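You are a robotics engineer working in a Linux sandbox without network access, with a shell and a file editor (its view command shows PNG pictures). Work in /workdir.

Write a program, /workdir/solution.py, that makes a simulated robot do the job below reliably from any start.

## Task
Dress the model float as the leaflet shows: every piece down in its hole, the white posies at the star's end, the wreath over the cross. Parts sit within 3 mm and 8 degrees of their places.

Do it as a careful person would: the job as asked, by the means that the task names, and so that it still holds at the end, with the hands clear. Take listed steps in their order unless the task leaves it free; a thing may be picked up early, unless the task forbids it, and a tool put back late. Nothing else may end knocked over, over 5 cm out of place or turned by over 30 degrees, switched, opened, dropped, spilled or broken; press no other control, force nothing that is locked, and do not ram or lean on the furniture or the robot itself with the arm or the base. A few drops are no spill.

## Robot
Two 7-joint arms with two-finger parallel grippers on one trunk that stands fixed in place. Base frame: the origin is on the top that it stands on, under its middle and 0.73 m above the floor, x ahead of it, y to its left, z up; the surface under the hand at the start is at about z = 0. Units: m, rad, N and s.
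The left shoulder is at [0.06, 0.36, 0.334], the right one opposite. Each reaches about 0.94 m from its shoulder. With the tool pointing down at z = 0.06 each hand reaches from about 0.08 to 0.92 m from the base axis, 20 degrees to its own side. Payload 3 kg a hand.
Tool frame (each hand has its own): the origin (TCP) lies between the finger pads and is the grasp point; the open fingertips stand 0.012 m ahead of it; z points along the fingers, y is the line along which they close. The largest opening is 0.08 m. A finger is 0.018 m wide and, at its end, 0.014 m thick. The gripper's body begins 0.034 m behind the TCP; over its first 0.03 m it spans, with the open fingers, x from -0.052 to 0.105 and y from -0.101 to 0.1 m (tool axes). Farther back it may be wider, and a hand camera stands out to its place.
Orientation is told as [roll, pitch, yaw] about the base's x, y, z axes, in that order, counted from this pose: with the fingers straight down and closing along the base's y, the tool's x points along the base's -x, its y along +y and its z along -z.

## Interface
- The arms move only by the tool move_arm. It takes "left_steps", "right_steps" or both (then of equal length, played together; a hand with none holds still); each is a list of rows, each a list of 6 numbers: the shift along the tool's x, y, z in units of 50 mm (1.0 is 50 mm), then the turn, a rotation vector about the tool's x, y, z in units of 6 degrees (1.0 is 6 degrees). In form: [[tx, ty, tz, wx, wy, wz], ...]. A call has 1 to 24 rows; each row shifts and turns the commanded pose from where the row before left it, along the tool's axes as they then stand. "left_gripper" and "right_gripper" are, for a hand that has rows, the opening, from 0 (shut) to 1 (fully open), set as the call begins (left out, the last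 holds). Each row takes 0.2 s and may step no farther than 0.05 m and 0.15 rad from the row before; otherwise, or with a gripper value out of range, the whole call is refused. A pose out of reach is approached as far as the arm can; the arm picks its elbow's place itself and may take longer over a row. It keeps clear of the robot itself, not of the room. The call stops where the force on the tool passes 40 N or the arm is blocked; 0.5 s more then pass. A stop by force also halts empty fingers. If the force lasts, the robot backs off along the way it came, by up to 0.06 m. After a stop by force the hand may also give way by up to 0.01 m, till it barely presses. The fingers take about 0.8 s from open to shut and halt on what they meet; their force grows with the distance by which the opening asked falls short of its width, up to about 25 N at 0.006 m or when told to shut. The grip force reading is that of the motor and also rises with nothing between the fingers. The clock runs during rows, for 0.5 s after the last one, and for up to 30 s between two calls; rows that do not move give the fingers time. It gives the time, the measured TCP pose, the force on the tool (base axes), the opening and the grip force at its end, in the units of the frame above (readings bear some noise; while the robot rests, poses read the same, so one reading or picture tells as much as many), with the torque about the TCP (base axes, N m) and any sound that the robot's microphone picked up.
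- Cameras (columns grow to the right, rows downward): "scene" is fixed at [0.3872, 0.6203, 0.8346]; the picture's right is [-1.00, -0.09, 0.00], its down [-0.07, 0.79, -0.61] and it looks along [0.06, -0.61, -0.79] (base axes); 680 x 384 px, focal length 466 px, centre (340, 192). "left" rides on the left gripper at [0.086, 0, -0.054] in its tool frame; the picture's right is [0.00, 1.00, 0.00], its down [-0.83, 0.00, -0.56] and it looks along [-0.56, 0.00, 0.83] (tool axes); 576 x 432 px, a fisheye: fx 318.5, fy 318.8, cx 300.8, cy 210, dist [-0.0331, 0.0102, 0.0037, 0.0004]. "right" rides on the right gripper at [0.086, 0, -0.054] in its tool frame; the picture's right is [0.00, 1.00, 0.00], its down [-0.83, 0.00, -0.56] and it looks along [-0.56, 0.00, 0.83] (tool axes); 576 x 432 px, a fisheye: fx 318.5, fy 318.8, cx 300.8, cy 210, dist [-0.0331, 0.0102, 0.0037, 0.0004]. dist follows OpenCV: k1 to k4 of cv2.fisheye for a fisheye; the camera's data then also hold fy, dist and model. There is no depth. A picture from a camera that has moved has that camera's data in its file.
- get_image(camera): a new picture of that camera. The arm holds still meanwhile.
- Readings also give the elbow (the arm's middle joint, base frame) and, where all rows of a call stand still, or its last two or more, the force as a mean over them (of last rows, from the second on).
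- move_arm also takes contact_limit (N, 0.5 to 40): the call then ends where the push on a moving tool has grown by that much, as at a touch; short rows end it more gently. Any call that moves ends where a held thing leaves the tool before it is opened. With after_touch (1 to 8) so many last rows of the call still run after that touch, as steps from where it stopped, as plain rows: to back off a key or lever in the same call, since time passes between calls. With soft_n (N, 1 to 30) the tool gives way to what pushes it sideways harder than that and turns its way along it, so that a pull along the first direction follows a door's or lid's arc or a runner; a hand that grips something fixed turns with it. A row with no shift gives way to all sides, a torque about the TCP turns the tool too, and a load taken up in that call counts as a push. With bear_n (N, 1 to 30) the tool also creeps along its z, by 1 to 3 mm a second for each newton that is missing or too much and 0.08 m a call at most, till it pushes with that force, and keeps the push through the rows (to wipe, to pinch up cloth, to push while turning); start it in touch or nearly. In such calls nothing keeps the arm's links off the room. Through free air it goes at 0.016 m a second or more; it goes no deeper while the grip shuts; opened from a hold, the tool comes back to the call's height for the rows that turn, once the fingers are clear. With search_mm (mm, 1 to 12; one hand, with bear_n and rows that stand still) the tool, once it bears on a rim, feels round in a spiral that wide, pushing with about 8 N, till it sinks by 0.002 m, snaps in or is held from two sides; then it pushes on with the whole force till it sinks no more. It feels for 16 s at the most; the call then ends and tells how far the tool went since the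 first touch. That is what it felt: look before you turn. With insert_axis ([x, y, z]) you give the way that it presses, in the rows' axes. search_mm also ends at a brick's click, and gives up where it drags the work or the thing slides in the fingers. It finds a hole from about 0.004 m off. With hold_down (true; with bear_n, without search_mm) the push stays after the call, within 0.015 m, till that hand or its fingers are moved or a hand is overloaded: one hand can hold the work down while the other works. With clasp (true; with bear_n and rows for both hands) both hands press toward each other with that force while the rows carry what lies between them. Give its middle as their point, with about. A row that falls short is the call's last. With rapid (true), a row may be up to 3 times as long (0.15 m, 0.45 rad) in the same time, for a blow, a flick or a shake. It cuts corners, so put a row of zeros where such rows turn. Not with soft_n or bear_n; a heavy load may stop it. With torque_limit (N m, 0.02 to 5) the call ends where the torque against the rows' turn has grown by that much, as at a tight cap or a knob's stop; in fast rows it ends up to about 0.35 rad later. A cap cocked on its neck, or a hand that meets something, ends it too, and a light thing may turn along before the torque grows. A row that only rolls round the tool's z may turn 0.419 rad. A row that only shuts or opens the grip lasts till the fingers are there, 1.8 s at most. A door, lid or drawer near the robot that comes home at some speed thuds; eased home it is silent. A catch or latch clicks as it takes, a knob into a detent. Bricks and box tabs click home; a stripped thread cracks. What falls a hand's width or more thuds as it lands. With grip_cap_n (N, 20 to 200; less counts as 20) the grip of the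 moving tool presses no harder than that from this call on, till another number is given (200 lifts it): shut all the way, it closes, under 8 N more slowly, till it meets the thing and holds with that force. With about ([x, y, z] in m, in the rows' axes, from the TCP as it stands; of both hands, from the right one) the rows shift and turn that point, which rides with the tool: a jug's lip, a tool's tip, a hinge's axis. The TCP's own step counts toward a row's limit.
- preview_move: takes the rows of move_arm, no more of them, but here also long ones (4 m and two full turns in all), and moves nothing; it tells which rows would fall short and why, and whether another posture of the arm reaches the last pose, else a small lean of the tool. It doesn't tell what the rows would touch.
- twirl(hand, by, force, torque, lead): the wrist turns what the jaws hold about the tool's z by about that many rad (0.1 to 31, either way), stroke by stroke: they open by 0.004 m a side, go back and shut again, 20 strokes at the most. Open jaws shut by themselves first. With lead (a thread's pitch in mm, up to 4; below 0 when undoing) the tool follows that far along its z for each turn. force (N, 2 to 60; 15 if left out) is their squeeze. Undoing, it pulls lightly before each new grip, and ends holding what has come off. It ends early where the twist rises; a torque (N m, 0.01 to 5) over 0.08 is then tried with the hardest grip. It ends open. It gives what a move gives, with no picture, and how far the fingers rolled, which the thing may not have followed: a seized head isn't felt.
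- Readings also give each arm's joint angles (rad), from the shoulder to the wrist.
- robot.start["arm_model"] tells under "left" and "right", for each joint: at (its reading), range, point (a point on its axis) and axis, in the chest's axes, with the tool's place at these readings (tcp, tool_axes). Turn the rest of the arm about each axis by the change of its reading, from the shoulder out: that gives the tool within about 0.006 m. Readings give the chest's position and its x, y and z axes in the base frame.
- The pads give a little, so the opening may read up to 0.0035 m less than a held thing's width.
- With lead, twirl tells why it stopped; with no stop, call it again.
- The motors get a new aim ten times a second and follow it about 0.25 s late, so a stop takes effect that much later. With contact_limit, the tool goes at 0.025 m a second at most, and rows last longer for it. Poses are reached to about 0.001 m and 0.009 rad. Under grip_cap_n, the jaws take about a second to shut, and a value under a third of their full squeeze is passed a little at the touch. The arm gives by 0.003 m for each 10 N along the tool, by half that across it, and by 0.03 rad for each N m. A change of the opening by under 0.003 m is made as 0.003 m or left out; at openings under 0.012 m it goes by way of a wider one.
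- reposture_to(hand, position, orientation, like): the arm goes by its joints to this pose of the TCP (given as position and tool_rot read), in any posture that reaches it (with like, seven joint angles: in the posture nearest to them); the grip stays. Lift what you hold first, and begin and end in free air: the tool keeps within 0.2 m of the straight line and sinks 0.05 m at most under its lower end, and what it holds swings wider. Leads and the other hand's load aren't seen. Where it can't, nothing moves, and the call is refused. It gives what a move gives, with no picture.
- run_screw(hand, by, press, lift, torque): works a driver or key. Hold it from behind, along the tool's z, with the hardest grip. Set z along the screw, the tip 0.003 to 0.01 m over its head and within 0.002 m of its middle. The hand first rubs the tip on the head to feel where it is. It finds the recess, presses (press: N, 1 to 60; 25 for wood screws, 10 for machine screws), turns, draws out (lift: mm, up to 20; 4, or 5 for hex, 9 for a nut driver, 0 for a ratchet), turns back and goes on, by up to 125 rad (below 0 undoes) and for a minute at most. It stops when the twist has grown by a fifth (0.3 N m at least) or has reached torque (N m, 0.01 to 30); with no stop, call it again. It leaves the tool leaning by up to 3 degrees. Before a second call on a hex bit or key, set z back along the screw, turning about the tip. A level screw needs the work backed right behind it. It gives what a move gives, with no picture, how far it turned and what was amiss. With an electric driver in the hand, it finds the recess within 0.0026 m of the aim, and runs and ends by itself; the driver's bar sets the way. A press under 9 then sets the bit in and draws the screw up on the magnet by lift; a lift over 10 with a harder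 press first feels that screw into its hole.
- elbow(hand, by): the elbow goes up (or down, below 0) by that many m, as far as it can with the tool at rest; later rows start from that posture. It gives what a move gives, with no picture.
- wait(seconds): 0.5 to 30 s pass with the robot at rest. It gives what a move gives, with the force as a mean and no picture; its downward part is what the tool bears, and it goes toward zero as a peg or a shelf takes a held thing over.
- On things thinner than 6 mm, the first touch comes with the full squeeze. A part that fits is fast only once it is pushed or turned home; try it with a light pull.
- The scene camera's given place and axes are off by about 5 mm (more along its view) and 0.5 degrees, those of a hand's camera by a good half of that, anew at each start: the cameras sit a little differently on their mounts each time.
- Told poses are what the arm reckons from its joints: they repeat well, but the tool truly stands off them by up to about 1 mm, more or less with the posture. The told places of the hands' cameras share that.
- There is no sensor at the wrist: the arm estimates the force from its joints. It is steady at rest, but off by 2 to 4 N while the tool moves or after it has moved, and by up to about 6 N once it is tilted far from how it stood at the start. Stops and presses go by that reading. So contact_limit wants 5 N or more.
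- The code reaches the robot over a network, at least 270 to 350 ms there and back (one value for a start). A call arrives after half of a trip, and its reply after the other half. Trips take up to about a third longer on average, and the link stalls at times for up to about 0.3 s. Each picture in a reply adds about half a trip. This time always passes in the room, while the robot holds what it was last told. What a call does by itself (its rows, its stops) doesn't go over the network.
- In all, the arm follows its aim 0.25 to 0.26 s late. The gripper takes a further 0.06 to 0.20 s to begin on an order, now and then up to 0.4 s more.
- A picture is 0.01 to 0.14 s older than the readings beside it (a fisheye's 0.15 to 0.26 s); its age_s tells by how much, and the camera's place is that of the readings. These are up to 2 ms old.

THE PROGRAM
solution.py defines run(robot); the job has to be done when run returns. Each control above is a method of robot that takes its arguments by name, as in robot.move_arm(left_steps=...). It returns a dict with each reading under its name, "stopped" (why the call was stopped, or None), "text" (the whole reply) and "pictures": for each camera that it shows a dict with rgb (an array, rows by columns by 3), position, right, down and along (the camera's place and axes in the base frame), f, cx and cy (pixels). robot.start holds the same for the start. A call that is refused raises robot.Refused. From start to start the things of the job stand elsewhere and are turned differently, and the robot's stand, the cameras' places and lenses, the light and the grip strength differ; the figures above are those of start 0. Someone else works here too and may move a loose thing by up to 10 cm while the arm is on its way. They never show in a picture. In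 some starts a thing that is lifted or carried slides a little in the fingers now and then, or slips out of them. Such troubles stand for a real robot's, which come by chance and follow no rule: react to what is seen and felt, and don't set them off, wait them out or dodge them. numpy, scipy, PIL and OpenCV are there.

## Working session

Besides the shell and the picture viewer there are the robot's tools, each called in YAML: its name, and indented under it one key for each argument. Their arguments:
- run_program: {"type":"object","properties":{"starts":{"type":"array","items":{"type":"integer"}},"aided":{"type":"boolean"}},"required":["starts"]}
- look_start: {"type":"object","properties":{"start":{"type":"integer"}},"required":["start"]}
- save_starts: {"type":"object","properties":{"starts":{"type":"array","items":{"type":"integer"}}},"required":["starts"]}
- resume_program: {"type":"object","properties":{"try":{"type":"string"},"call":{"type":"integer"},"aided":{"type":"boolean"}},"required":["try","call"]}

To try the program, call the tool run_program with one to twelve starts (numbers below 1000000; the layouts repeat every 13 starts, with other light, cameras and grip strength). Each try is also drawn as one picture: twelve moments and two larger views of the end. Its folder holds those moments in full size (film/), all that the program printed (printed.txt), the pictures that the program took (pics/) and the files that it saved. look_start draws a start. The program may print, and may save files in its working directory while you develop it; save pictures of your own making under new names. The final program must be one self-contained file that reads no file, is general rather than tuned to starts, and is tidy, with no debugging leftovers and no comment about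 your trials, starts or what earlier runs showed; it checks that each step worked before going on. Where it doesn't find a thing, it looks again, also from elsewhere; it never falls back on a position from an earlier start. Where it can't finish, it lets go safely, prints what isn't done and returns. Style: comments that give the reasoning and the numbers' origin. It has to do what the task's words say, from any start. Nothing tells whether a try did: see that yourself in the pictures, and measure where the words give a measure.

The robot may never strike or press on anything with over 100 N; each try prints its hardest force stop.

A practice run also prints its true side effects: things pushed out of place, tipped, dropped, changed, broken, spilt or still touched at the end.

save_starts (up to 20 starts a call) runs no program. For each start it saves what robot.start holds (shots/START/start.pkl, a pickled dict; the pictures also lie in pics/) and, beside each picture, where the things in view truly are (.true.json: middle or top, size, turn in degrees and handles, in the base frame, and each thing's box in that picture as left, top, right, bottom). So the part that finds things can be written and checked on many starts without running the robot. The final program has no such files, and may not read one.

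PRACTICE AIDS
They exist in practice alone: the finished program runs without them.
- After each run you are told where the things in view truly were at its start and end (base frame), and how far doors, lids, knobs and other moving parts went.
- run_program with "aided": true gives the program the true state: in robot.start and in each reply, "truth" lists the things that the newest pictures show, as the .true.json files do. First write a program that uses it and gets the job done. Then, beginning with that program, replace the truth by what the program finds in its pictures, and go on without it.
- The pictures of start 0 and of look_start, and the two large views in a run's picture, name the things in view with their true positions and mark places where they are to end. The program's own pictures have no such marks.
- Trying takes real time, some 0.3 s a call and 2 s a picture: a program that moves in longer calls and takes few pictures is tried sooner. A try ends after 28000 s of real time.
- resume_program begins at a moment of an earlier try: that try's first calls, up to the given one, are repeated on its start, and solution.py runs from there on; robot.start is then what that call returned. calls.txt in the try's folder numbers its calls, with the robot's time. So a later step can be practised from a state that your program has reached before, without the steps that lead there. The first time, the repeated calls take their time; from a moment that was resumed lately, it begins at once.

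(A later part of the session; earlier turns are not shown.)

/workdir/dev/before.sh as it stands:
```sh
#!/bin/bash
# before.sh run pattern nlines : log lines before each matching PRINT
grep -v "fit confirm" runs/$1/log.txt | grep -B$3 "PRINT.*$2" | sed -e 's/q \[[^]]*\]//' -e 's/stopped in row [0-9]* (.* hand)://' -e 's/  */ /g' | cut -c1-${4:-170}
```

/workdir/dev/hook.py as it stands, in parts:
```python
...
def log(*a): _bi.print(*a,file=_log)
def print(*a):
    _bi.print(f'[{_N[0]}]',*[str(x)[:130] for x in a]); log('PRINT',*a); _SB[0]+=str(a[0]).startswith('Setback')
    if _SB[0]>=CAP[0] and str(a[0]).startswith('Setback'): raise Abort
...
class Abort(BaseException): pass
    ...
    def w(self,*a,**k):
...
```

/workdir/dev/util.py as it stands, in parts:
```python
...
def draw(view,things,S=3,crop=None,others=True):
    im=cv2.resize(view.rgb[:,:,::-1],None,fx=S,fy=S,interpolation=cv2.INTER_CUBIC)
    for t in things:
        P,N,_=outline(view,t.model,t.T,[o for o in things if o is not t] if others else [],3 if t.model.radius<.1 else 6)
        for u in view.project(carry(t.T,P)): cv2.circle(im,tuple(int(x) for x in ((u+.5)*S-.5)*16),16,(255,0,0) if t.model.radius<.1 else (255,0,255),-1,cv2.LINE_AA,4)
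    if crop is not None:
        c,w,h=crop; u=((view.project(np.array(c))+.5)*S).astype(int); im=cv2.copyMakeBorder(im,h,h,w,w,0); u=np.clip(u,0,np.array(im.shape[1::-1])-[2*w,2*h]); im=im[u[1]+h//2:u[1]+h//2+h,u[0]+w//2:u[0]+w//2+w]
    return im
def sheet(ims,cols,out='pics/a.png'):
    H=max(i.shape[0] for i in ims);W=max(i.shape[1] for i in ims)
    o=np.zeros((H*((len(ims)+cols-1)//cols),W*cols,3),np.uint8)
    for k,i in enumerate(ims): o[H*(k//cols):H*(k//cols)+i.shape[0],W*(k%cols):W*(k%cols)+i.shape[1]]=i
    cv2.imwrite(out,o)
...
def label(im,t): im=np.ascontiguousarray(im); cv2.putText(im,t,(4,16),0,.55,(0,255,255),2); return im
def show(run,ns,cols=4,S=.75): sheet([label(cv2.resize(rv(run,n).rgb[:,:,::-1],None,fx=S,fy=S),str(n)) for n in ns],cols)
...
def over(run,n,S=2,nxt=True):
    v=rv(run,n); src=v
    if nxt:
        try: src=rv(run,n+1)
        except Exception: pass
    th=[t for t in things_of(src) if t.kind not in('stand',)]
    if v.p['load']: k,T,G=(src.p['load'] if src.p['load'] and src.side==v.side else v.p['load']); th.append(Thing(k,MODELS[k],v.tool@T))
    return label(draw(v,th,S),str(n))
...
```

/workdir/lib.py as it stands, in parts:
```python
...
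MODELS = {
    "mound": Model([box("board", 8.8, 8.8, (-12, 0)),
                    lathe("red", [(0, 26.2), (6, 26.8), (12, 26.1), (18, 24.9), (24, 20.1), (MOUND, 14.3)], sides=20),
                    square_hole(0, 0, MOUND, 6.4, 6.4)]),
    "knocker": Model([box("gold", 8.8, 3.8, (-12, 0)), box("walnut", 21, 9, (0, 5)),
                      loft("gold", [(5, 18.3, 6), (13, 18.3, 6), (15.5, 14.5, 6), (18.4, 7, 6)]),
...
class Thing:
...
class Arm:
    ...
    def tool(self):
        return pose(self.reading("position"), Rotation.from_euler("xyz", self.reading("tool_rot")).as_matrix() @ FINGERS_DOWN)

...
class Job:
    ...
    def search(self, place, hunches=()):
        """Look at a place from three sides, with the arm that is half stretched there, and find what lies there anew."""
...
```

View /workdir/pics/a.png

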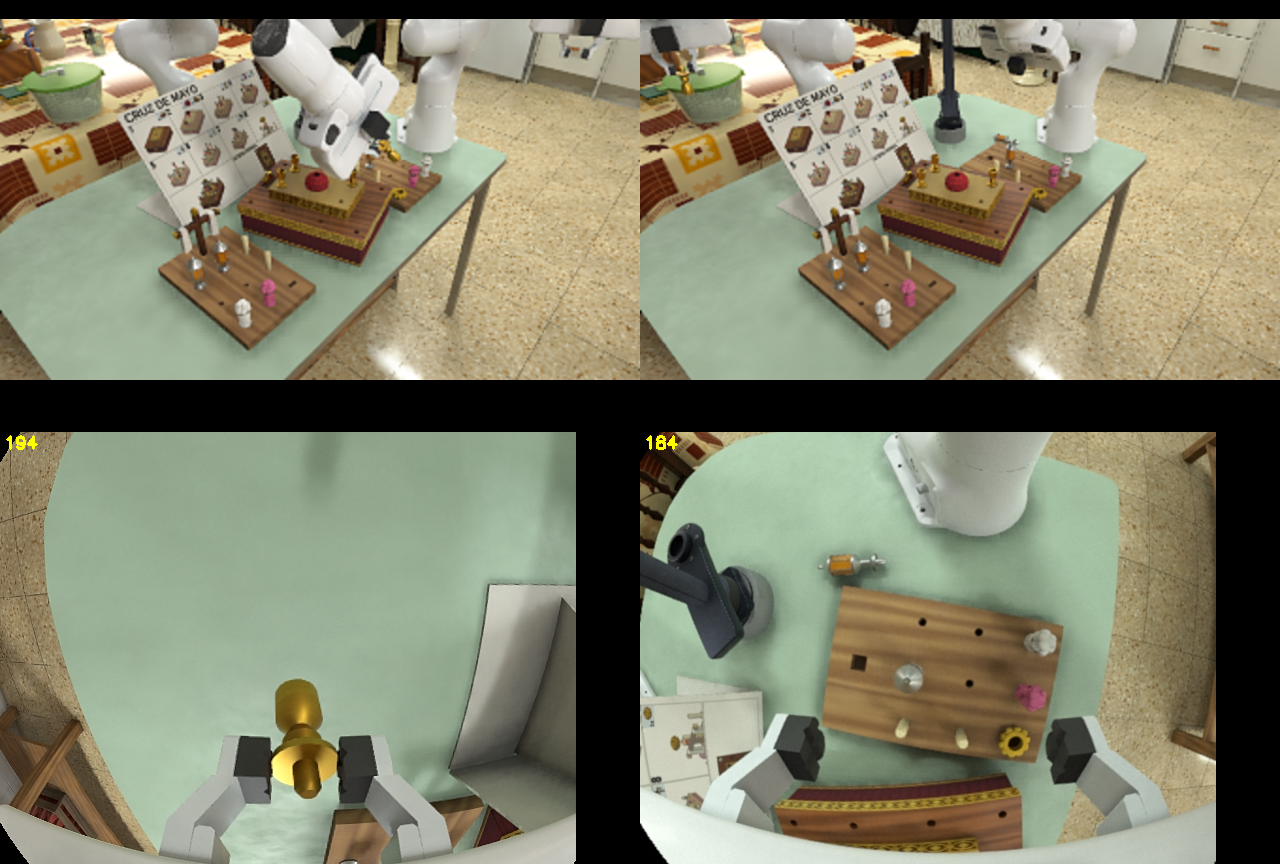

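```bash
cd /workdir; export OMP_NUM_THREADS=1 OPENBLAS_NUM_THREADS=1
cat > /tmp/a.py <<'EOF'
from dev.util import *
ims=[]
import glob
last=len(glob.glob('runs/020_start61/v*.pkl'))
for run,n in (('019_start52',161),('019_start52',162),('020_start64',250),('020_start64',251),('020_start61',last-1),('020_start61',last),('019_start53',214),('019_start53',215),('020_start59',189)):
    v=rv(run,n); k,T,G=v.p['load']; th=Thing(k,MODELS[k],v.tool@T)
    ims.append(label(draw(v,[th],3,(th.centre if k!='cross' else th.T[:3,3],420,330)),run[4:]+' '+str(n)))
sheet(ims,3)
EOF
python /tmp/a.py; sed -n '/^class Backdrop/,/^def distinct/p' src/47_finding.py
```

```text
class Backdrop:
    """A view at half size, with how far off and how likely each pixel is by the things known so far."""

    def __init__(self, view, table=None, things=()):
        self.view, self.rays = view, view.rays(HALF_SIZE).astype(np.float32)
        steps = np.clip((tints(view, view.white) - TINT_LOW) / TINT_STEP + 0.5, 0, np.array(TINT_COUNT) - 1)
        self.tint = np.ravel_multi_index(steps.astype(int).T, TINT_COUNT).astype(np.int32)
        self.depth = view.eye[2] / np.maximum(-self.rays[:, 2], 0.05)
        self.known = LIKELIHOOD[MATERIAL["anything"], self.tint]
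        if table is not None:
            on_table = table.inside_by(view.eye + self.rays * self.depth[:, None]) > 0.015
            beyond = np.max([LIKELIHOOD[MATERIAL[name], self.tint] for name in ("table", "floor", "robot")], axis=0)
            self.known = np.where(on_table, LIKELIHOOD[MATERIAL["table"], self.tint], beyond)
        self.depth = np.minimum(self.depth, view.behind_hand(self.rays, 1.5 * MM))
        self.depth[np.linalg.norm(HALF_SIZE - view.middle, axis=1) > 325] = 0  # outside the lens's circle
        for thing in [*view.robot_parts, *things]:
            self.paint(thing)

    def paint(self, thing):
        depth, material = thing.model.cast(thing.T, self.view.eye, self.rays)
        front = depth < self.depth
        self.depth[front], self.known[front] = depth[front], LIKELIHOOD[material[front], self.tint[front]]

    def with_things(self, things):
        more = copy.copy(self)
        more.depth, more.known = self.depth.copy(), self.known.copy()
        for thing in things:
            more.paint(thing)
        return more

    def gain(self, x, y, z, materials, behind):
        """For points in the camera's axes: by how much their materials explain the picture better, and if they show."""
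        column, row = (np.rint(v / 2).astype(np.int32) for v in self.view.image_of(x, y, z))
        pixel = np.clip(row, 0, 215) * 288 + np.clip(column, 0, 287)
        shows = (pixel == row * 288 + column) & (column < 288) & (np.sqrt(x * x + y * y + z * z) < self.depth[pixel] + behind)
        return np.clip(LIKELIHOOD[materials, self.tint[pixel]] - self.known[pixel], -3, 3) * shows, shows

    def gain_at(self, points, materials, behind):
        return self.gain(*carry(inv(self.view.camera), points).T, materials, behind)

    def likelihood_at(self, points, material):
        """How much more the points that show look like this material than like a hole."""
        return np.sum(self.gain_at(points, MATERIAL[material], 3 * MM)[0] - self.gain_at(points, MATERIAL["hole"], 3 * MM)[0])


def judge(backdrops, model, poses, every=1):
    """For each pose: the gain summed over the solid angle that shows, its mean, and how many whole views that is."""
    total, area, views = np.zeros((3, len(poses)))
    for backdrop in backdrops:
        T = (inv(backdrop.view.camera) @ poses).astype(np.float32)
        shown = model.shown[((spot(inv(T), (0, 0, 0)) - model.centre) @ SIDES.T).argmax(1), ::every]
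        points = T[:, :3, :3] @ model.skin[::every].T.astype(np.float32) + T[:, :3, 3:]
        gain, shows = backdrop.gain(*np.swapaxes(points, 0, 1), model.skin_materials[::every], 3 * MM)
        shown = shown / (points * points).sum(1)
        total += (gain * shown).sum(1)
        area += (shows * shown).sum(1)
        views += (shows * shown).sum(1) / shown.sum(1)
    return total, total / np.maximum(area, 1e-9), views


def distinct(poses, totals, count, turns):
```

View /workdir/pics/a.png

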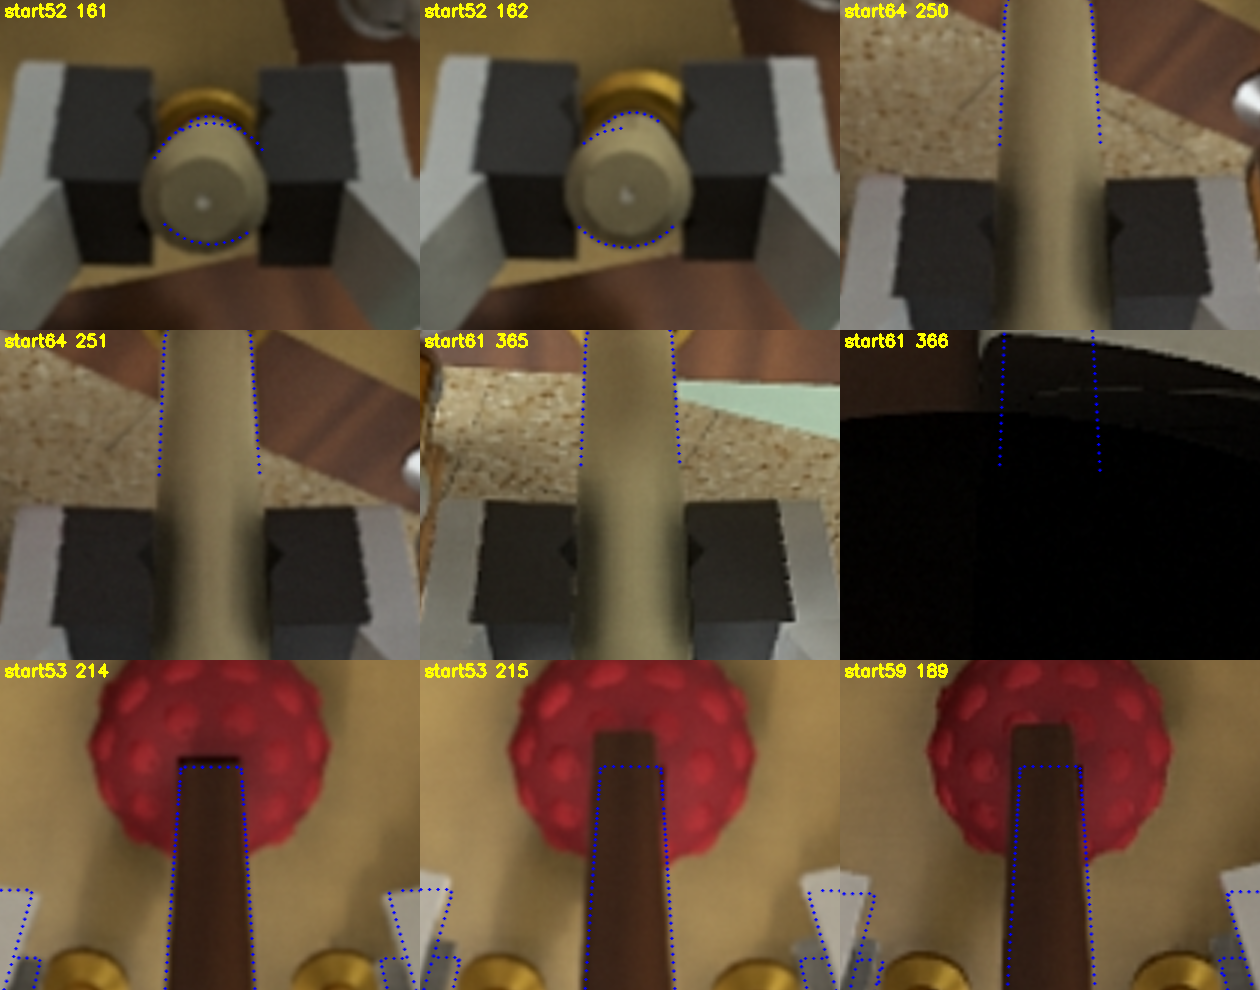

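```bash
cd /workdir; b=dev/before.sh; echo == 54; $b 019_start54 "lantern isn" 12; echo == 55a; grep "scene float\|searched\|^> search" runs/019_start55/log.txt | cut -c1-250 | head; echo == 55b; $b 019_start55 "reach its aim" 5; echo == 57;  $b 019_start57 "wreath isn" 5; grep "scene float" runs/019_start57/log.txt | cut -c1-250; echo == 60; $b 020_start60 "knocker isn" 9; echo == 62; $b 020_start62 "knocker isn" 8;  $b 020_start62 "its posture" 4 330; echo == 64;  $b 020_start64 "knocker isn" 8
```

```text
== 54
 load lantern [-27.5 -0.9 -15.9] [0.74 0.01 0.67] doubts 0
 [621] t1055 l repo n0 [ 481.4 -119.9 423.3] F [-1. 2. 0.] w46.0 
 [623] t1057 l move n1 grip=0.44 [ 482.2 -118.6 422.5] F [-0. 1. 1.] w35.0 
 [624] look left v164
 fit hand_over lantern n108 s0.61 w0.61 d[ 1.1 -5.3 0.2] r[1. 0.8 0.6] 
 [626] t1061 l move n3 cont=6 [ 510.7 -143. 379.4] F [-2. 2. 2.] w35.0 
 [627] look left v165
 fit hand_over lantern n258 s0.34 w0.32 d[ 1.1 -0.8 5.9] r[0.4 0.5 0.3] 
 [628] t1064 l move n4 [ 475.2 -117. 430.8] F [-0. 1. -1.] w35.0 
 [629] look right v166
 fit find_load lantern n238 s0.52 w0.50 d[0.1 0.1 0.2] r[-0.2 0.6 -0.4] 
 load lantern [-27.2 -0.8 -15.9] [0.74 0.02 0.67] doubts 0
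PRINT Setback: the lantern isn't where the right hand should hold it.
== 55a
> search [ 640. -333.   12.] 
  searched: missing {'candlestick': 2, 'white posy': 1, 'pink posy': 1, 'lantern': 2, 'taper': 1, 'wreath': 1} ['lantern[ 620. -253.   54.] 0.68', 'candlestick[ 703. -275.   26.] 0.70', 'white posy[ 640. -332.   12.] 0.74']
> search [ 744. -238.   12.] 
  searched: missing {'candlestick': 2, 'white posy': 1, 'pink posy': 1, 'lantern': 2, 'taper': 1, 'wreath': 1} ['candlestick[ 703. -275.   26.] 0.70', 'pink posy[ 744. -238.   12.] 0.72']
> search [ 703. -275.   26.] 
  searched: missing {'candlestick': 2, 'white posy': 1, 'pink posy': 1, 'lantern': 2, 'taper': 1, 'wreath': 1} ['lantern[ 620. -253.   54.] 0.68', 'white posy[ 640. -332.   12.] 0.74', 'pink posy[ 744. -238.   12.] 0.72', 'candlestick[ 703. -275.   2
> search [751. -67.   9.] 
  searched: missing {'candlestick': 2, 'white posy': 1, 'pink posy': 1, 'lantern': 2, 'taper': 1, 'wreath': 1} ['knocker[751. -68.   9.] 0.70']
> search [ 456. -198.   12.]
  searched: missing {'candlestick': 2, 'white posy': 1, 'pink posy': 1, 'lantern': 2, 'taper': 1, 'wreath': 1} ['taper[ 533. -164.   36.] 0.80']
== 55b
 [468] look right v136
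 fit measure lantern n183 s0.74 w0.73 d[-0.6 0.9 -0. ] r[0. 0. 0.8] 
 fit measure white posy n96 s0.75 w0.76 d[-0.1 0.4 -0. ] r[-0. 0. 0.7] 
 fit measure pink posy n192 s0.70 w0.71 d[ 0.4 -0. -0. ] r[-0. 0. 1.3] 
 chose <pink posy [ 744. -237. 12.] right head45 m6.0 tilt35 op36 sk0 ptilt85> 0.6s
PRINT Setback: the right hand can't reach its aim.
== 57
 fit measure wreath n86 s0.68 w0.68 d[-0.2 0.2 0. ] r[ 0. -0. 5.2] 
 chose <wreath [354. 202. 27.] right head14 m9.0 tilt0 op47 sk0 ptilt0> 0.9s
 [746] t1185 r move n6 grip=0.59 [353.8 202.3 88.9] F [-1. 1. 0.] w47.1 
 [747] look right v206
 fit measure wreath n153 s0.06 w0.14 d[ 0.7 -2. -0. ] r[-0. 0. -0.6] 
PRINT Setback: the wreath isn't where it was.
  scene float [384. -37.] 130.3 boards 2 seated 0 missing {} odd ['white posy[ 657. -312.   12.]', 'pink posy[ 788. -203.   12.]', 'lantern[107. 230.  13.]', 'knocker[548. -65.   9.]'] cpu 28
  scene float [384. -36.] 130.2 boards 2 seated 19 missing {} odd [] cpu 9
== 60
 load knocker [ 0.6 0.1 12.3] [-0.86 -0.01 0.51] doubts 0
 [201] t406 l repo n0 [615.7 50.1 296.5] F [-1. 0. -2.] w80.0 
 [203] t408 l move n1 grip=0.24 [615.7 50.3 296.4] F [-1. 0. -2.] w19.0 
 [204] look left v058
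 fit hand_over knocker n143 s0.33 w0.35 d[ 0.8 -0.2 -0.4] r[ 1. 0.1 -0.5] 
 [205] t410 l move n1 [618.4 59.9 301.5] F [ 0. -2. -2.] w19.0 
 [206] look right v059
 fit find_load knocker n148 s0.55 w0.55 d[-0.2 -0.2 -0.4] r[ 0.1 -0.1 0.2] 
 load knocker [ 4.4 -0.1 8.1] [-0.7 -0. 0.71] doubts 0
PRINT Setback: the knocker isn't where the right hand should hold it.
== 62
 fit measure candlestick n121 s0.66 w0.63 d[ 0.6 -0. -0. ] r[-0. -0. -1.] 
 fit measure knocker n123 s0.71 w0.68 d[-0.2 -0.2 -0. ] r[ 0. -0. -0.2] 
 chose <knocker [753. -60. 9.] right foot-2 m9.0 tilt7 op49 sk0 ptilt97> 0.7s
 [125] t261 r move n4 grip=0.61 [747.8 -62.9 69.4] F [0. 0. 2.] w48.9 
 [126] look right v046
 fit measure white posy n333 s0.68 w0.65 d[ 0.1 -0. 0. ] r[ 0. -0. -0.3] 
 fit measure candlestick n236 s0.67 w0.60 d[-0.1 0.1 -0. ] r[-0. -0. -0.6] 
 fit measure knocker n165 s0.19 w0.20 d[1.1 1.5 0. ] r[ 0. 0. -5.4] 
PRINT Setback: the knocker isn't where it was.
 chose <lantern [ 56. 192. 13.] right foot2 m3.0 tilt3 op30 sk0 ptilt93> 1.4s
 [719] t1252 r move n1 [ 92.2 172.2 129.6] F [ 1. -2. 2.] w79.8 
 [720] t1254 r repo n0 [ 30. 175.7 129.7] F [ 4. -1. 3.] w79.8 
 [721] PREVIEW right hand would fall short: row 2 (row 2: the arm would meet the robot's body; short by 0.01 m and 0.0 rad; no clear posture reaches the last pose from here; it does with the tool turned by [0.227, 0.14, -0.017] rad about the base axes)
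PRINT Setback: the right hand can't get there from its posture.
--
 [728] REFUSED right reposture_to [ 0.9 0.4 0.6 2.2 -0.2 0.8 0.9] [ 1.7 0.4 0. 2.2 -0.3 0.8 1.1] the right arm's order was refused: it found no way there; nothing moved
 [730] t1276 r move n16 [ 29.6 155.2 105.5] F [ 1. -1. 1.] w79.8 
 [731] REFUSED right reposture_to [ 0.8 0.6 0.9 2.2 -0.8 1. 1.5] [ 1.6 0.5 0.1 2.2 -0.6 0.8 1.5] the right arm's order was refused: it found no way there; nothing moved
 [732] PREVIEW right hand would fall short: row 8, 9, 10, 11 (row 8: the arm would meet the robot's body; short by 0.005 m and 0.017 rad; another posture of the arm reaches the last pose)
PRINT Setback: the right hand can't get there from its posture.
== 64
 [173] t354 r repo n0 [739.9 -92.4 152.6] F [-2. -2. 2.] w70.5 
 [175] t356 r move n1 grip=1.0 [739.3 -91.7 122.5] F [0. 1. 1.] w79.7 
 [176] look right v054
 fit measure knocker n128 s0.62 w0.63 d[ 0.1 -0.9 -0. ] r[ 0. -0. 1.9] 
 chose <knocker [743. -84. 9.] right foot-2 m3.0 tilt2 op54 sk28 ptilt97> 1.6s
 [178] t360 r move n4 grip=0.67 [744.8 -92.3 71. ] F [-1. 2. 2.] w53.7 
 [179] look right v055
 fit measure knocker n162 s0.02 w0.08 d[-0.7 -0.3 0. ] r[ 0. -0. 0.6] 
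PRINT Setback: the knocker isn't where it was.
```

```bash
cd /workdir; cat > dev/stats.py <<'EOF'
# per kind: seats, spirals, misses; python -m dev.stats 019 020
import sys,glob,re,collections
C=collections.defaultdict(lambda:[0,0,0])
for r in sys.argv[1:]:
  for f in sorted(glob.glob(f'runs/{r}_*/log.txt')):
    k=None
    for l in open(f):
        if l.startswith('> seat'): k=' '.join(l.split()[3:]).split('@')[0]; C[k][0]+=1
        elif l.startswith('> '): k=None
        elif k and 'sear=' in l: C[k][1]+=1
        elif k and "doesn't go into" in l: C[k][2]+=1
for k,v in C.items(): print(k,'seats,spirals,misses',v)
EOF
python -m dev.stats 019 020; dev/before.sh 020_start60 "mound doesn" 14 | head -34
```

```text
knocker seats,spirals,misses [13, 1, 0]
mound seats,spirals,misses [16, 4, 2]
candlestick seats,spirals,misses [52, 2, 0]
white posy seats,spirals,misses [26, 1, 0]
pink posy seats,spirals,misses [26, 1, 0]
lantern seats,spirals,misses [52, 20, 0]
taper seats,spirals,misses [55, 2, 3]
cross seats,spirals,misses [15, 2, 2]
wreath seats,spirals,misses [13, 0, 0]
 [109] t235 r repo n0 [419.8 -6.3 153.1] F [-0. -0. -0.] w54.5 
 [110] look right v035
 fit find_load mound n194 s0.50 w0.45 d[-0.1 -0.1 -0. ] r[-0.6 -0.8 0. ] 
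 load mound [-1. -0.6 13.2] [-0.18 0.03 -0.98] doubts 0
 [112] t238 r move n2 cont=6 [419.8 -6.4 136.5] F [-1. 0. -1.] w54.5 
 [113] look right v036
 fit find_load mound n200 s0.45 w0.41 d[-0.1 -0. 0. ] r[-0.6 -0.7 0. ] 
 load mound [-1. -0.6 13.2] [-0.18 0.03 -0.98] doubts 0
 [115] t241 r move n6 cont=6 [419.5 -5.5 132. ] F [-2. 1. -1.] w54.0 TOUCH 
 [116] t258 r move n3 bear=8 sear=4 [418.8 -3.5 129.8] F [ 0. -1. 1.] w54.2 it sank and bears again, or is held from two sides e 
 [117] look right v037
 fit find_load mound n181 s0.39 w0.39 d[0.8 1. 0.3] r[-0.3 -0.4 -0.1] 
 load mound [ 0. -0.6 9.9] [-0.16 0.02 -0.99] doubts 0
 [118] t262 r move n6 [418.8 -3.4 161.5] F [ 0. 1. -2.] w54.2 
PRINT Setback: the mound doesn't go into its place.
--
 [156] t327 r move n4 [421.5 -3.7 161.6] F [-0. 0. 0.] w54.0 
 [157] look right v046
 fit find_load mound n208 s0.60 w0.60 d[0.1 0.7 0. ] r[-1.2 -0.3 0.5] 
 load mound [-3.6 0.4 21.8] [ 0.17 0.02 -0.99] doubts 0
 [159] t331 r move n2 cont=6 [421.8 -4.6 146.7] F [ 0. -0. -2.] w54.0 
 [160] look right v047
 fit find_load mound n207 s0.57 w0.57 d[ 0.3 0.8 -0. ] r[-0.8 -0.2 1. ] 
 load mound [-3.9 0.6 21.8] [ 0.17 0.01 -0.99] doubts 0
 [162] t334 r move n6 cont=6 [421.8 -5. 141. ] F [ 2. -1. -1.] w53.5 TOUCH 
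 [163] t347 r move n3 bear=8 sear=4 [420.7 -6.3 135.7] F [ 0. 1. -1.] w53.0 it sank and bears again, or is held from two sides e 
 [164] look right v048
 fit find_load mound n200 s0.46 w0.39 d[-0.3 0. 0.1] r[0.6 0.1 0.3] 
 load mound [-2.8 0.2 19.3] [ 0.41 -0.09 -0.91] doubts 0
 [165] t350 r move n6 [420.7 -7. 168.3] F [-1. 1. -2.] w53.0 
PRINT Setback: the mound doesn't go into its place.
```

```bash
cd /workdir; export OMP_NUM_THREADS=1 OPENBLAS_NUM_THREADS=1
cat > /tmp/a.py <<'EOF'
from dev.util import *
ims=[]
for run,n in (('019_start57',205),('020_start62',45),('020_start64',54),('019_start57',206),('020_start62',46),('020_start64',55)):
    ims.append(cv2.resize(over(run,n,1,False),None,fx=.74,fy=.74))
for n in (7,8,9): ims.append(cv2.resize(label(rv('019_start55',n).rgb[:,:,::-1],str(n)),None,fx=.74,fy=.74))
sheet(ims,3)
EOF
python /tmp/a.py; grep -n "scene float\|fit take_stock" runs/019_start55/log.txt | cut -c1-260; sed -n '/^def find_fixture/,/^def /p' src/47_finding.py;  grep -h -B1 "sear=" runs/0{19,20}_*/log.txt | sed -e 's/q \[[^]]*\]//' | python -c "
import sys,re
L=[l for l in sys.stdin if 'move' in l]
for a,b in zip(L[::2],L[1::2]):
    g=lambda l:[float(x) for x in re.findall(r'\[([-\d. ]+)\]',l)[1].split()]
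    A,B=g(a),g(b); print(a.split()[2],A,[round(y-x,1) for x,y in zip(A,B)],re.search(r' w([\d.]+)',b).group(1))
"
```

```text
36:      fit take_stock board n707 s0.71 w0.64 d[ 0.6 -0.3  0. ] r[ 0.  -0.   0.1] 
37:      fit take_stock board n674 s0.77 w0.76 d[-0.2  2.5 -0. ] r[ 0.   0.  -1.2] 
190:  scene float [451.  32.] -60.4 boards 2 seated 0 missing {'candlestick': 2, 'white posy': 1, 'pink posy': 1, 'lantern': 2, 'taper': 1, 'wreath': 1} odd ['knocker[751. -68.   9.]', 'pink posy[ 744. -237.   12.]', 'white posy[ 640. -333.   12.]'] cpu 53
480:      fit take_stock board n694 s0.75 w0.74 d[ 0.5 -0.6 -0. ] r[-0.  -0.  -2.1] 
481:      fit take_stock board n706 s0.73 w0.68 d[ 0.  -1.5  0. ] r[-0.  -0.  -0.2] 
515:  scene float [451.  32.] -60.3 boards 2 seated 4 missing {} odd ['pink posy[ 744. -237.   12.]', 'white posy[ 640. -333.   12.]', 'lantern[213. 327.  13.]'] cpu 18
def find_fixture(backdrops, kind, model):
    """The best place for a large thing that stands flat on the table, anywhere in front of the robot."""
    x, y, yaw = np.mgrid[0.1:0.85:0.05, -0.5:0.51:0.05, 0:360:24].reshape(3, -1)
    poses = pose(np.stack([x, y, 0 * x], 1), rot(np.outer(yaw * DEG, UP)))
    totals = np.concatenate([judge(backdrops, model, part, every=10)[0] for part in np.array_split(poses, 4)])
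    for count, spread, every in ((16, 0.025, 8), (5, 0.025, 5), (2, 0.012, 2), (1, 0.005, 1)):
        poses, totals = climb(backdrops, model, distinct(poses, totals, count, 1), spread * np.array([1, 1, 0, 0, 0, 7]), 5, every)
    T = poses[totals.argmax()]
    return Thing(kind, model, T) if judge(backdrops, model, T[None])[1][0] > 1 else None


# The materials that give pieces away.
TELLTALES = {"red": ["mound"], "pink": ["pink posy"], "wax": ["taper"], "silver": ["lantern"], "amber": ["lantern"],
             "white": ["white posy", "cross"], "gold": ["candlestick", "knocker"], "yellow": ["wreath"]}


def unexplained(backdrops, material, allowed):
r [594.1, 8.2, 141.1] [1.1, 2.3, -12.8] 25.8
l [330.2, -31.0, 149.7] [0.1, -0.9, -10.5] 18.2
r [555.6, 24.8, 140.6] [-1.0, 0.1, -10.3] 25.9
r [437.7, 144.4, 140.2] [0.8, -1.0, -10.4] 25.7
r [373.3, -152.0, 139.6] [2.3, -1.5, -9.7] 26.0
r [258.2, -32.8, 141.9] [-2.4, -0.1, -13.1] 25.1
r [404.1, -4.8, 260.6] [0.4, 0.3, -1.6] 12.0
l [333.4, -81.3, 150.3] [-0.5, 1.4, -9.8] 18.2
r [535.8, 33.5, 140.6] [-1.3, -1.4, -10.4] 26.0
r [408.2, -186.1, 141.8] [-1.0, -0.3, -11.8] 26.0
r [300.4, 41.0, 140.3] [-1.4, -1.5, -12.1] 25.2
r [520.9, 167.7, 139.2] [-1.1, 0.6, -11.7] 25.5
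r [339.5, -181.8, 140.2] [-6.1, -3.0, -9.7] 25.3
r [451.7, 167.5, 140.5] [2.3, 3.0, -11.1] 25.9
r [407.1, -132.9, 140.2] [-1.0, 1.6, -12.3] 25.2
r [571.4, 65.8, 142.8] [-1.7, -2.1, -11.9] 25.7
r [458.9, 188.5, 139.6] [0.5, -2.5, -10.3] 25.7
r [271.0, 22.2, 141.8] [-1.8, -3.2, -12.0] 25.7
r [418.8, 41.8, 260.5] [0.5, 0.4, -1.1] 12.1
r [419.5, -5.5, 132.0] [-0.7, 2.0, -2.2] 54.2
r [421.8, -5.0, 141.0] [-1.1, -1.3, -5.3] 53.0
r [426.8, -1.0, 137.4] [0.3, -0.4, -10.0] 53.0
r [272.0, -19.8, 140.5] [-3.7, -1.1, -12.5] 25.0
r [376.2, -148.1, 139.6] [-1.0, 0.6, -11.9] 25.7
l [519.7, 53.1, 111.9] [-1.5, 1.1, -9.8] 12.0
l [330.0, 27.2, 138.7] [0.4, 1.8, -11.3] 27.6
r [469.3, 123.6, 142.3] [1.7, 2.1, -12.0] 26.0
r [455.9, 10.1, 132.6] [-0.5, -0.1, -10.4] 52.7
r [490.5, -80.9, 136.4] [-3.9, -1.1, -10.4] 27.8
r [310.5, -31.5, 140.3] [-0.9, 0.1, -9.5] 25.7
r [435.8, -140.0, 138.8] [-3.5, 0.4, -10.7] 25.9
r [528.0, 31.6, 193.7] [3.5, 2.0, -5.3] 11.9
r [530.9, 46.3, 195.6] [-0.8, -1.5, -12.9] 11.9
```

View /workdir/pics/a.png

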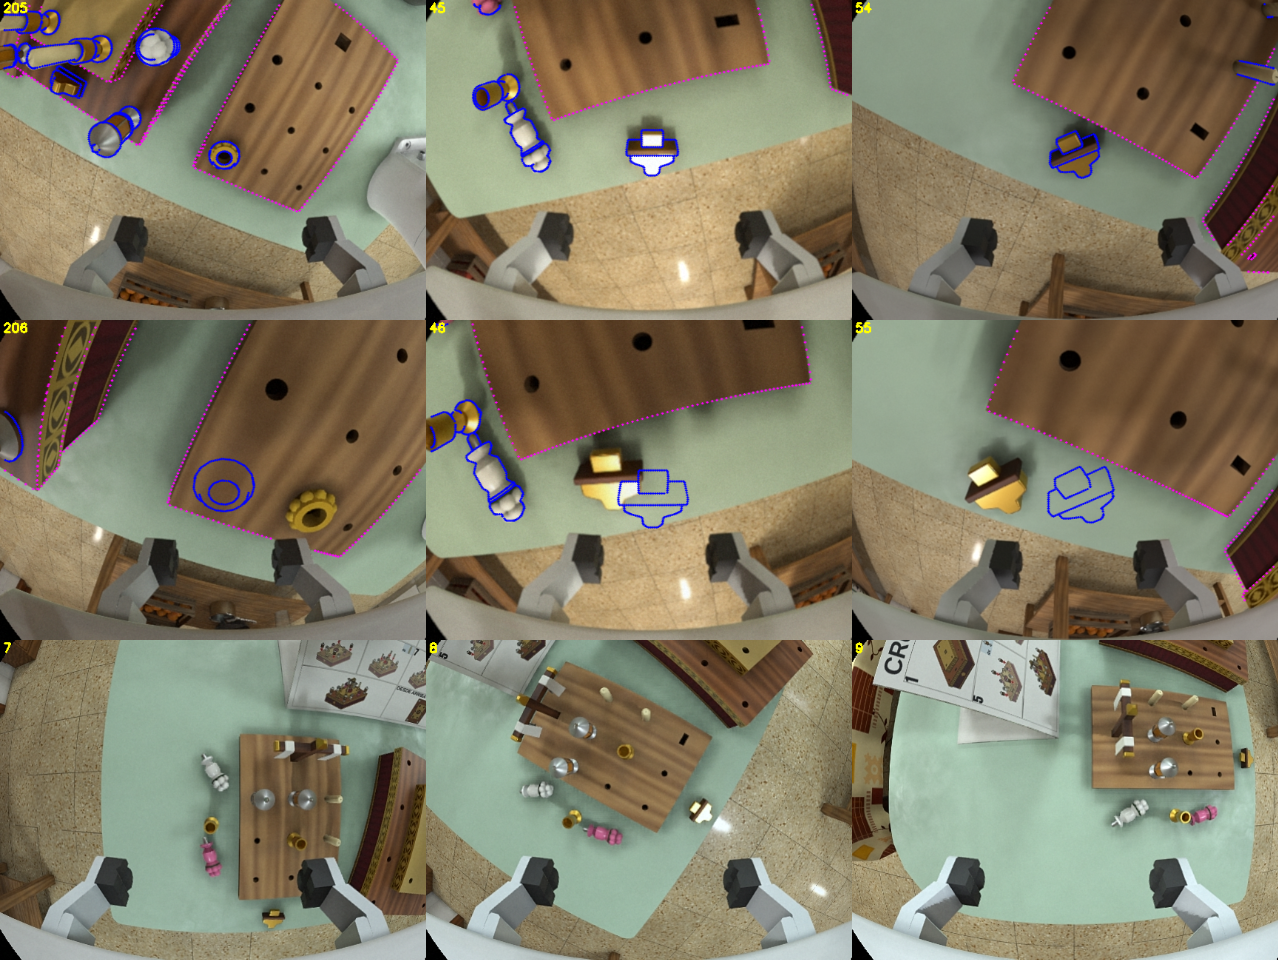

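```bash
cd /workdir; export OMP_NUM_THREADS=1 OPENBLAS_NUM_THREADS=1; sed -n '/^class Table/,/^class Backdrop/p' src/47_finding.py; sed -n '/^def unexplained/,/^def guesses_around/p' src/47_finding.py; sed -n 1,45p runs/019_start55/log.txt | grep -v "repo\|move" | cut -c1-150;  grep "mount" runs/019_start55/log.txt
cat > /tmp/a.py <<'EOF'
from dev.util import *
show('019_start55',range(1,7),3,.74)
EOF
python /tmp/a.py
```

```text
class Table:
    """The table top's outline: the convex hull of the largest patch that has its colour in the views."""

    def __init__(self, backdrops):
        cells = np.moveaxis(np.mgrid[-0.3:1.1:0.01, -0.9:0.9:0.01, 0:1], 0, -1)[:, :, 0]
        gain = sum(b.gain_at(cells.reshape(-1, 3), MATERIAL["table"], MM)[0] for b in backdrops)
        green = cv2.morphologyEx((gain.reshape(cells.shape[:2]) > 1).astype(np.uint8), cv2.MORPH_OPEN, np.ones((2, 2)))
        _, patches, sizes, _ = cv2.connectedComponentsWithStats(cv2.dilate(green, np.ones((9, 9))))
        largest = (patches == 1 + sizes[1:, cv2.CC_STAT_AREA].argmax()) & (green > 0)
        self.sides = ConvexHull(cells[largest][:, :2]).equations

    def inside_by(self, points):
        return -(points[..., :2] @ self.sides[:, :2].T + self.sides[:, 2]).max(-1)


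def find_fixture(backdrops, kind, model):
    """The best place for a large thing that stands flat on the table, anywhere in front of the robot."""
    x, y, yaw = np.mgrid[0.1:0.85:0.05, -0.5:0.51:0.05, 0:360:24].reshape(3, -1)
    poses = pose(np.stack([x, y, 0 * x], 1), rot(np.outer(yaw * DEG, UP)))
    totals = np.concatenate([judge(backdrops, model, part, every=10)[0] for part in np.array_split(poses, 4)])
    for count, spread, every in ((16, 0.025, 8), (5, 0.025, 5), (2, 0.012, 2), (1, 0.005, 1)):
        poses, totals = climb(backdrops, model, distinct(poses, totals, count, 1), spread * np.array([1, 1, 0, 0, 0, 7]), 5, every)
    T = poses[totals.argmax()]
    return Thing(kind, model, T) if judge(backdrops, model, T[None])[1][0] > 1 else None


# The materials that give pieces away.
TELLTALES = {"red": ["mound"], "pink": ["pink posy"], "wax": ["taper"], "silver": ["lantern"], "amber": ["lantern"],
             "white": ["white posy", "cross"], "gold": ["candlestick", "knocker"], "yellow": ["wreath"]}


def unexplained(backdrops, material, allowed):
    """Places where the views agree on a material that the known things don't account for."""
    index, cell, points = MATERIAL[material], 6 * MM, [np.zeros((0, 3))]
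    for b in backdrops:
        odd = (LIKELIHOOD[index, b.tint] - b.known > 2.5).astype(np.uint8).reshape(216, 288)
        odd = np.flatnonzero(cv2.erode(odd, np.ones((2, 2))).ravel() * (b.depth > 0.1) * (b.rays[:, 2] < -0.3))
        odd = odd[::1 + len(odd) // 400]
        back = np.arange(0.004, 0.13, cell) / -b.rays[odd, 2:]
        points.append((b.view.eye + b.rays[odd, None] * (b.depth[odd, None] - back)[..., None]).reshape(-1, 3))
    cells = np.round(np.vstack(points) / cell)
    points = cells[np.unique(cells @ (1e8, 1e4, 1), return_index=True)[1]] * cell
    points = points[allowed(points)]
    gain, views = np.sum([b.gain_at(points, index, 0) for b in backdrops], axis=0)
    merit, seeds = gain / (views + 1), []
    while merit.max(initial=0) > 1.1 and len(seeds) < 8:
        seeds.append(points[merit.argmax()])
        merit[np.linalg.norm(points - seeds[-1], axis=1) < 0.025] = 0
    return seeds


def guesses_around(backdrops, kind, material, seed, level):
    """Good poses of a piece that have this material at the seed: at rest on the level under it, and of any turn."""
    model, n = MODELS[kind], 400
    skin = model.skin[model.skin_materials == MATERIAL[material]]
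    anchors = pose(skin[RANDOM.integers(len(skin), size=n)])
    rests = model.rests[RANDOM.integers(0 if level > 0 else 1, len(model.rests), n)]
    rests = pose(UP * level, rot(np.outer(RANDOM.uniform(-np.pi, np.pi, n), UP))) @ rests
    rests = shifted(rests, (seed - (rests @ anchors)[:, :3, 3]) * (1, 1, 0))
    free = pose(seed, Rotation.from_quat(RANDOM.normal(size=(n, 4))).as_matrix()) @ inv(anchors)
    guesses = []
    for poses, slack, count, rounds in ((rests, FLAT, 10 if TURNS[kind] else 4, 5), (free, FREE, 4, 8)):
        poses = distinct(poses, judge(backdrops, model, poses, every=2)[0], count, TURNS[kind])
        poses, totals = climb(backdrops, model, poses, slack * 1.5, rounds, every=2)
        guesses += [Thing(kind, model, T, slack) for T in distinct(poses, totals, count, TURNS[kind])]
    return guesses
def unexplained(backdrops, material, allowed):
    """Places where the views agree on a material that the known things don't account for."""
    index, cell, points = MATERIAL[material], 6 * MM, [np.zeros((0, 3))]
    for b in backdrops:
        odd = (LIKELIHOOD[index, b.tint] - b.known > 2.5).astype(np.uint8).reshape(216, 288)
        odd = np.flatnonzero(cv2.erode(odd, np.ones((2, 2))).ravel() * (b.depth > 0.1) * (b.rays[:, 2] < -0.3))
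        odd = odd[::1 + len(odd) // 400]
        back = np.arange(0.004, 0.13, cell) / -b.rays[odd, 2:]
        points.append((b.view.eye + b.rays[odd, None] * (b.depth[odd, None] - back)[..., None]).reshape(-1, 3))
    cells = np.round(np.vstack(points) / cell)
    points = cells[np.unique(cells @ (1e8, 1e4, 1), return_index=True)[1]] * cell
    points = points[allowed(points)]
    gain, views = np.sum([b.gain_at(points, index, 0) for b in backdrops], axis=0)
    merit, seeds = gain / (views + 1), []
    while merit.max(initial=0) > 1.1 and len(seeds) < 8:
        seeds.append(points[merit.argmax()])
        merit[np.linalg.norm(points - seeds[-1], axis=1) < 0.025] = 0
    return seeds


def guesses_around(backdrops, kind, material, seed, level):
> survey
['stopped', 'text', 'taken', 'pictures'] None
    [4] look left v001
    [6] look left v002
    [12] look left v003
    [14] look left v004
    [20] look left v005
    [23] look left v006
    [26] look right v007
    [32] look right v008
    [34] look right v009
    [36] look right v010
    [38] look right v011
    [40] look right v012
      fit survey float n2965 s0.82 w0.78 d[ 0.  -0.5 -0. ] r[ 0. -0.  0.] 
      fit take_stock board n707 s0.71 w0.64 d[ 0.6 -0.3  0. ] r[ 0.  -0.   0.1] 
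      fit take_stock board n674 s0.77 w0.76 d[-0.2  2.5 -0. ] r[ 0.   0.  -1.2] 
> tune right 
    [42] look right v013
    [44] look right v014
    [46] look right v015
      fit confirm float n492 s0.85 w0.85 d[0.1 0.1 0. ] r[ 0.  -0.  -0.1] 
  mount [3.2 0.4 1.4] [-0.07  0.45 -0.08]
  mount [1.8 1.6 0.7] [-0.18  0.1  -0.02]
```

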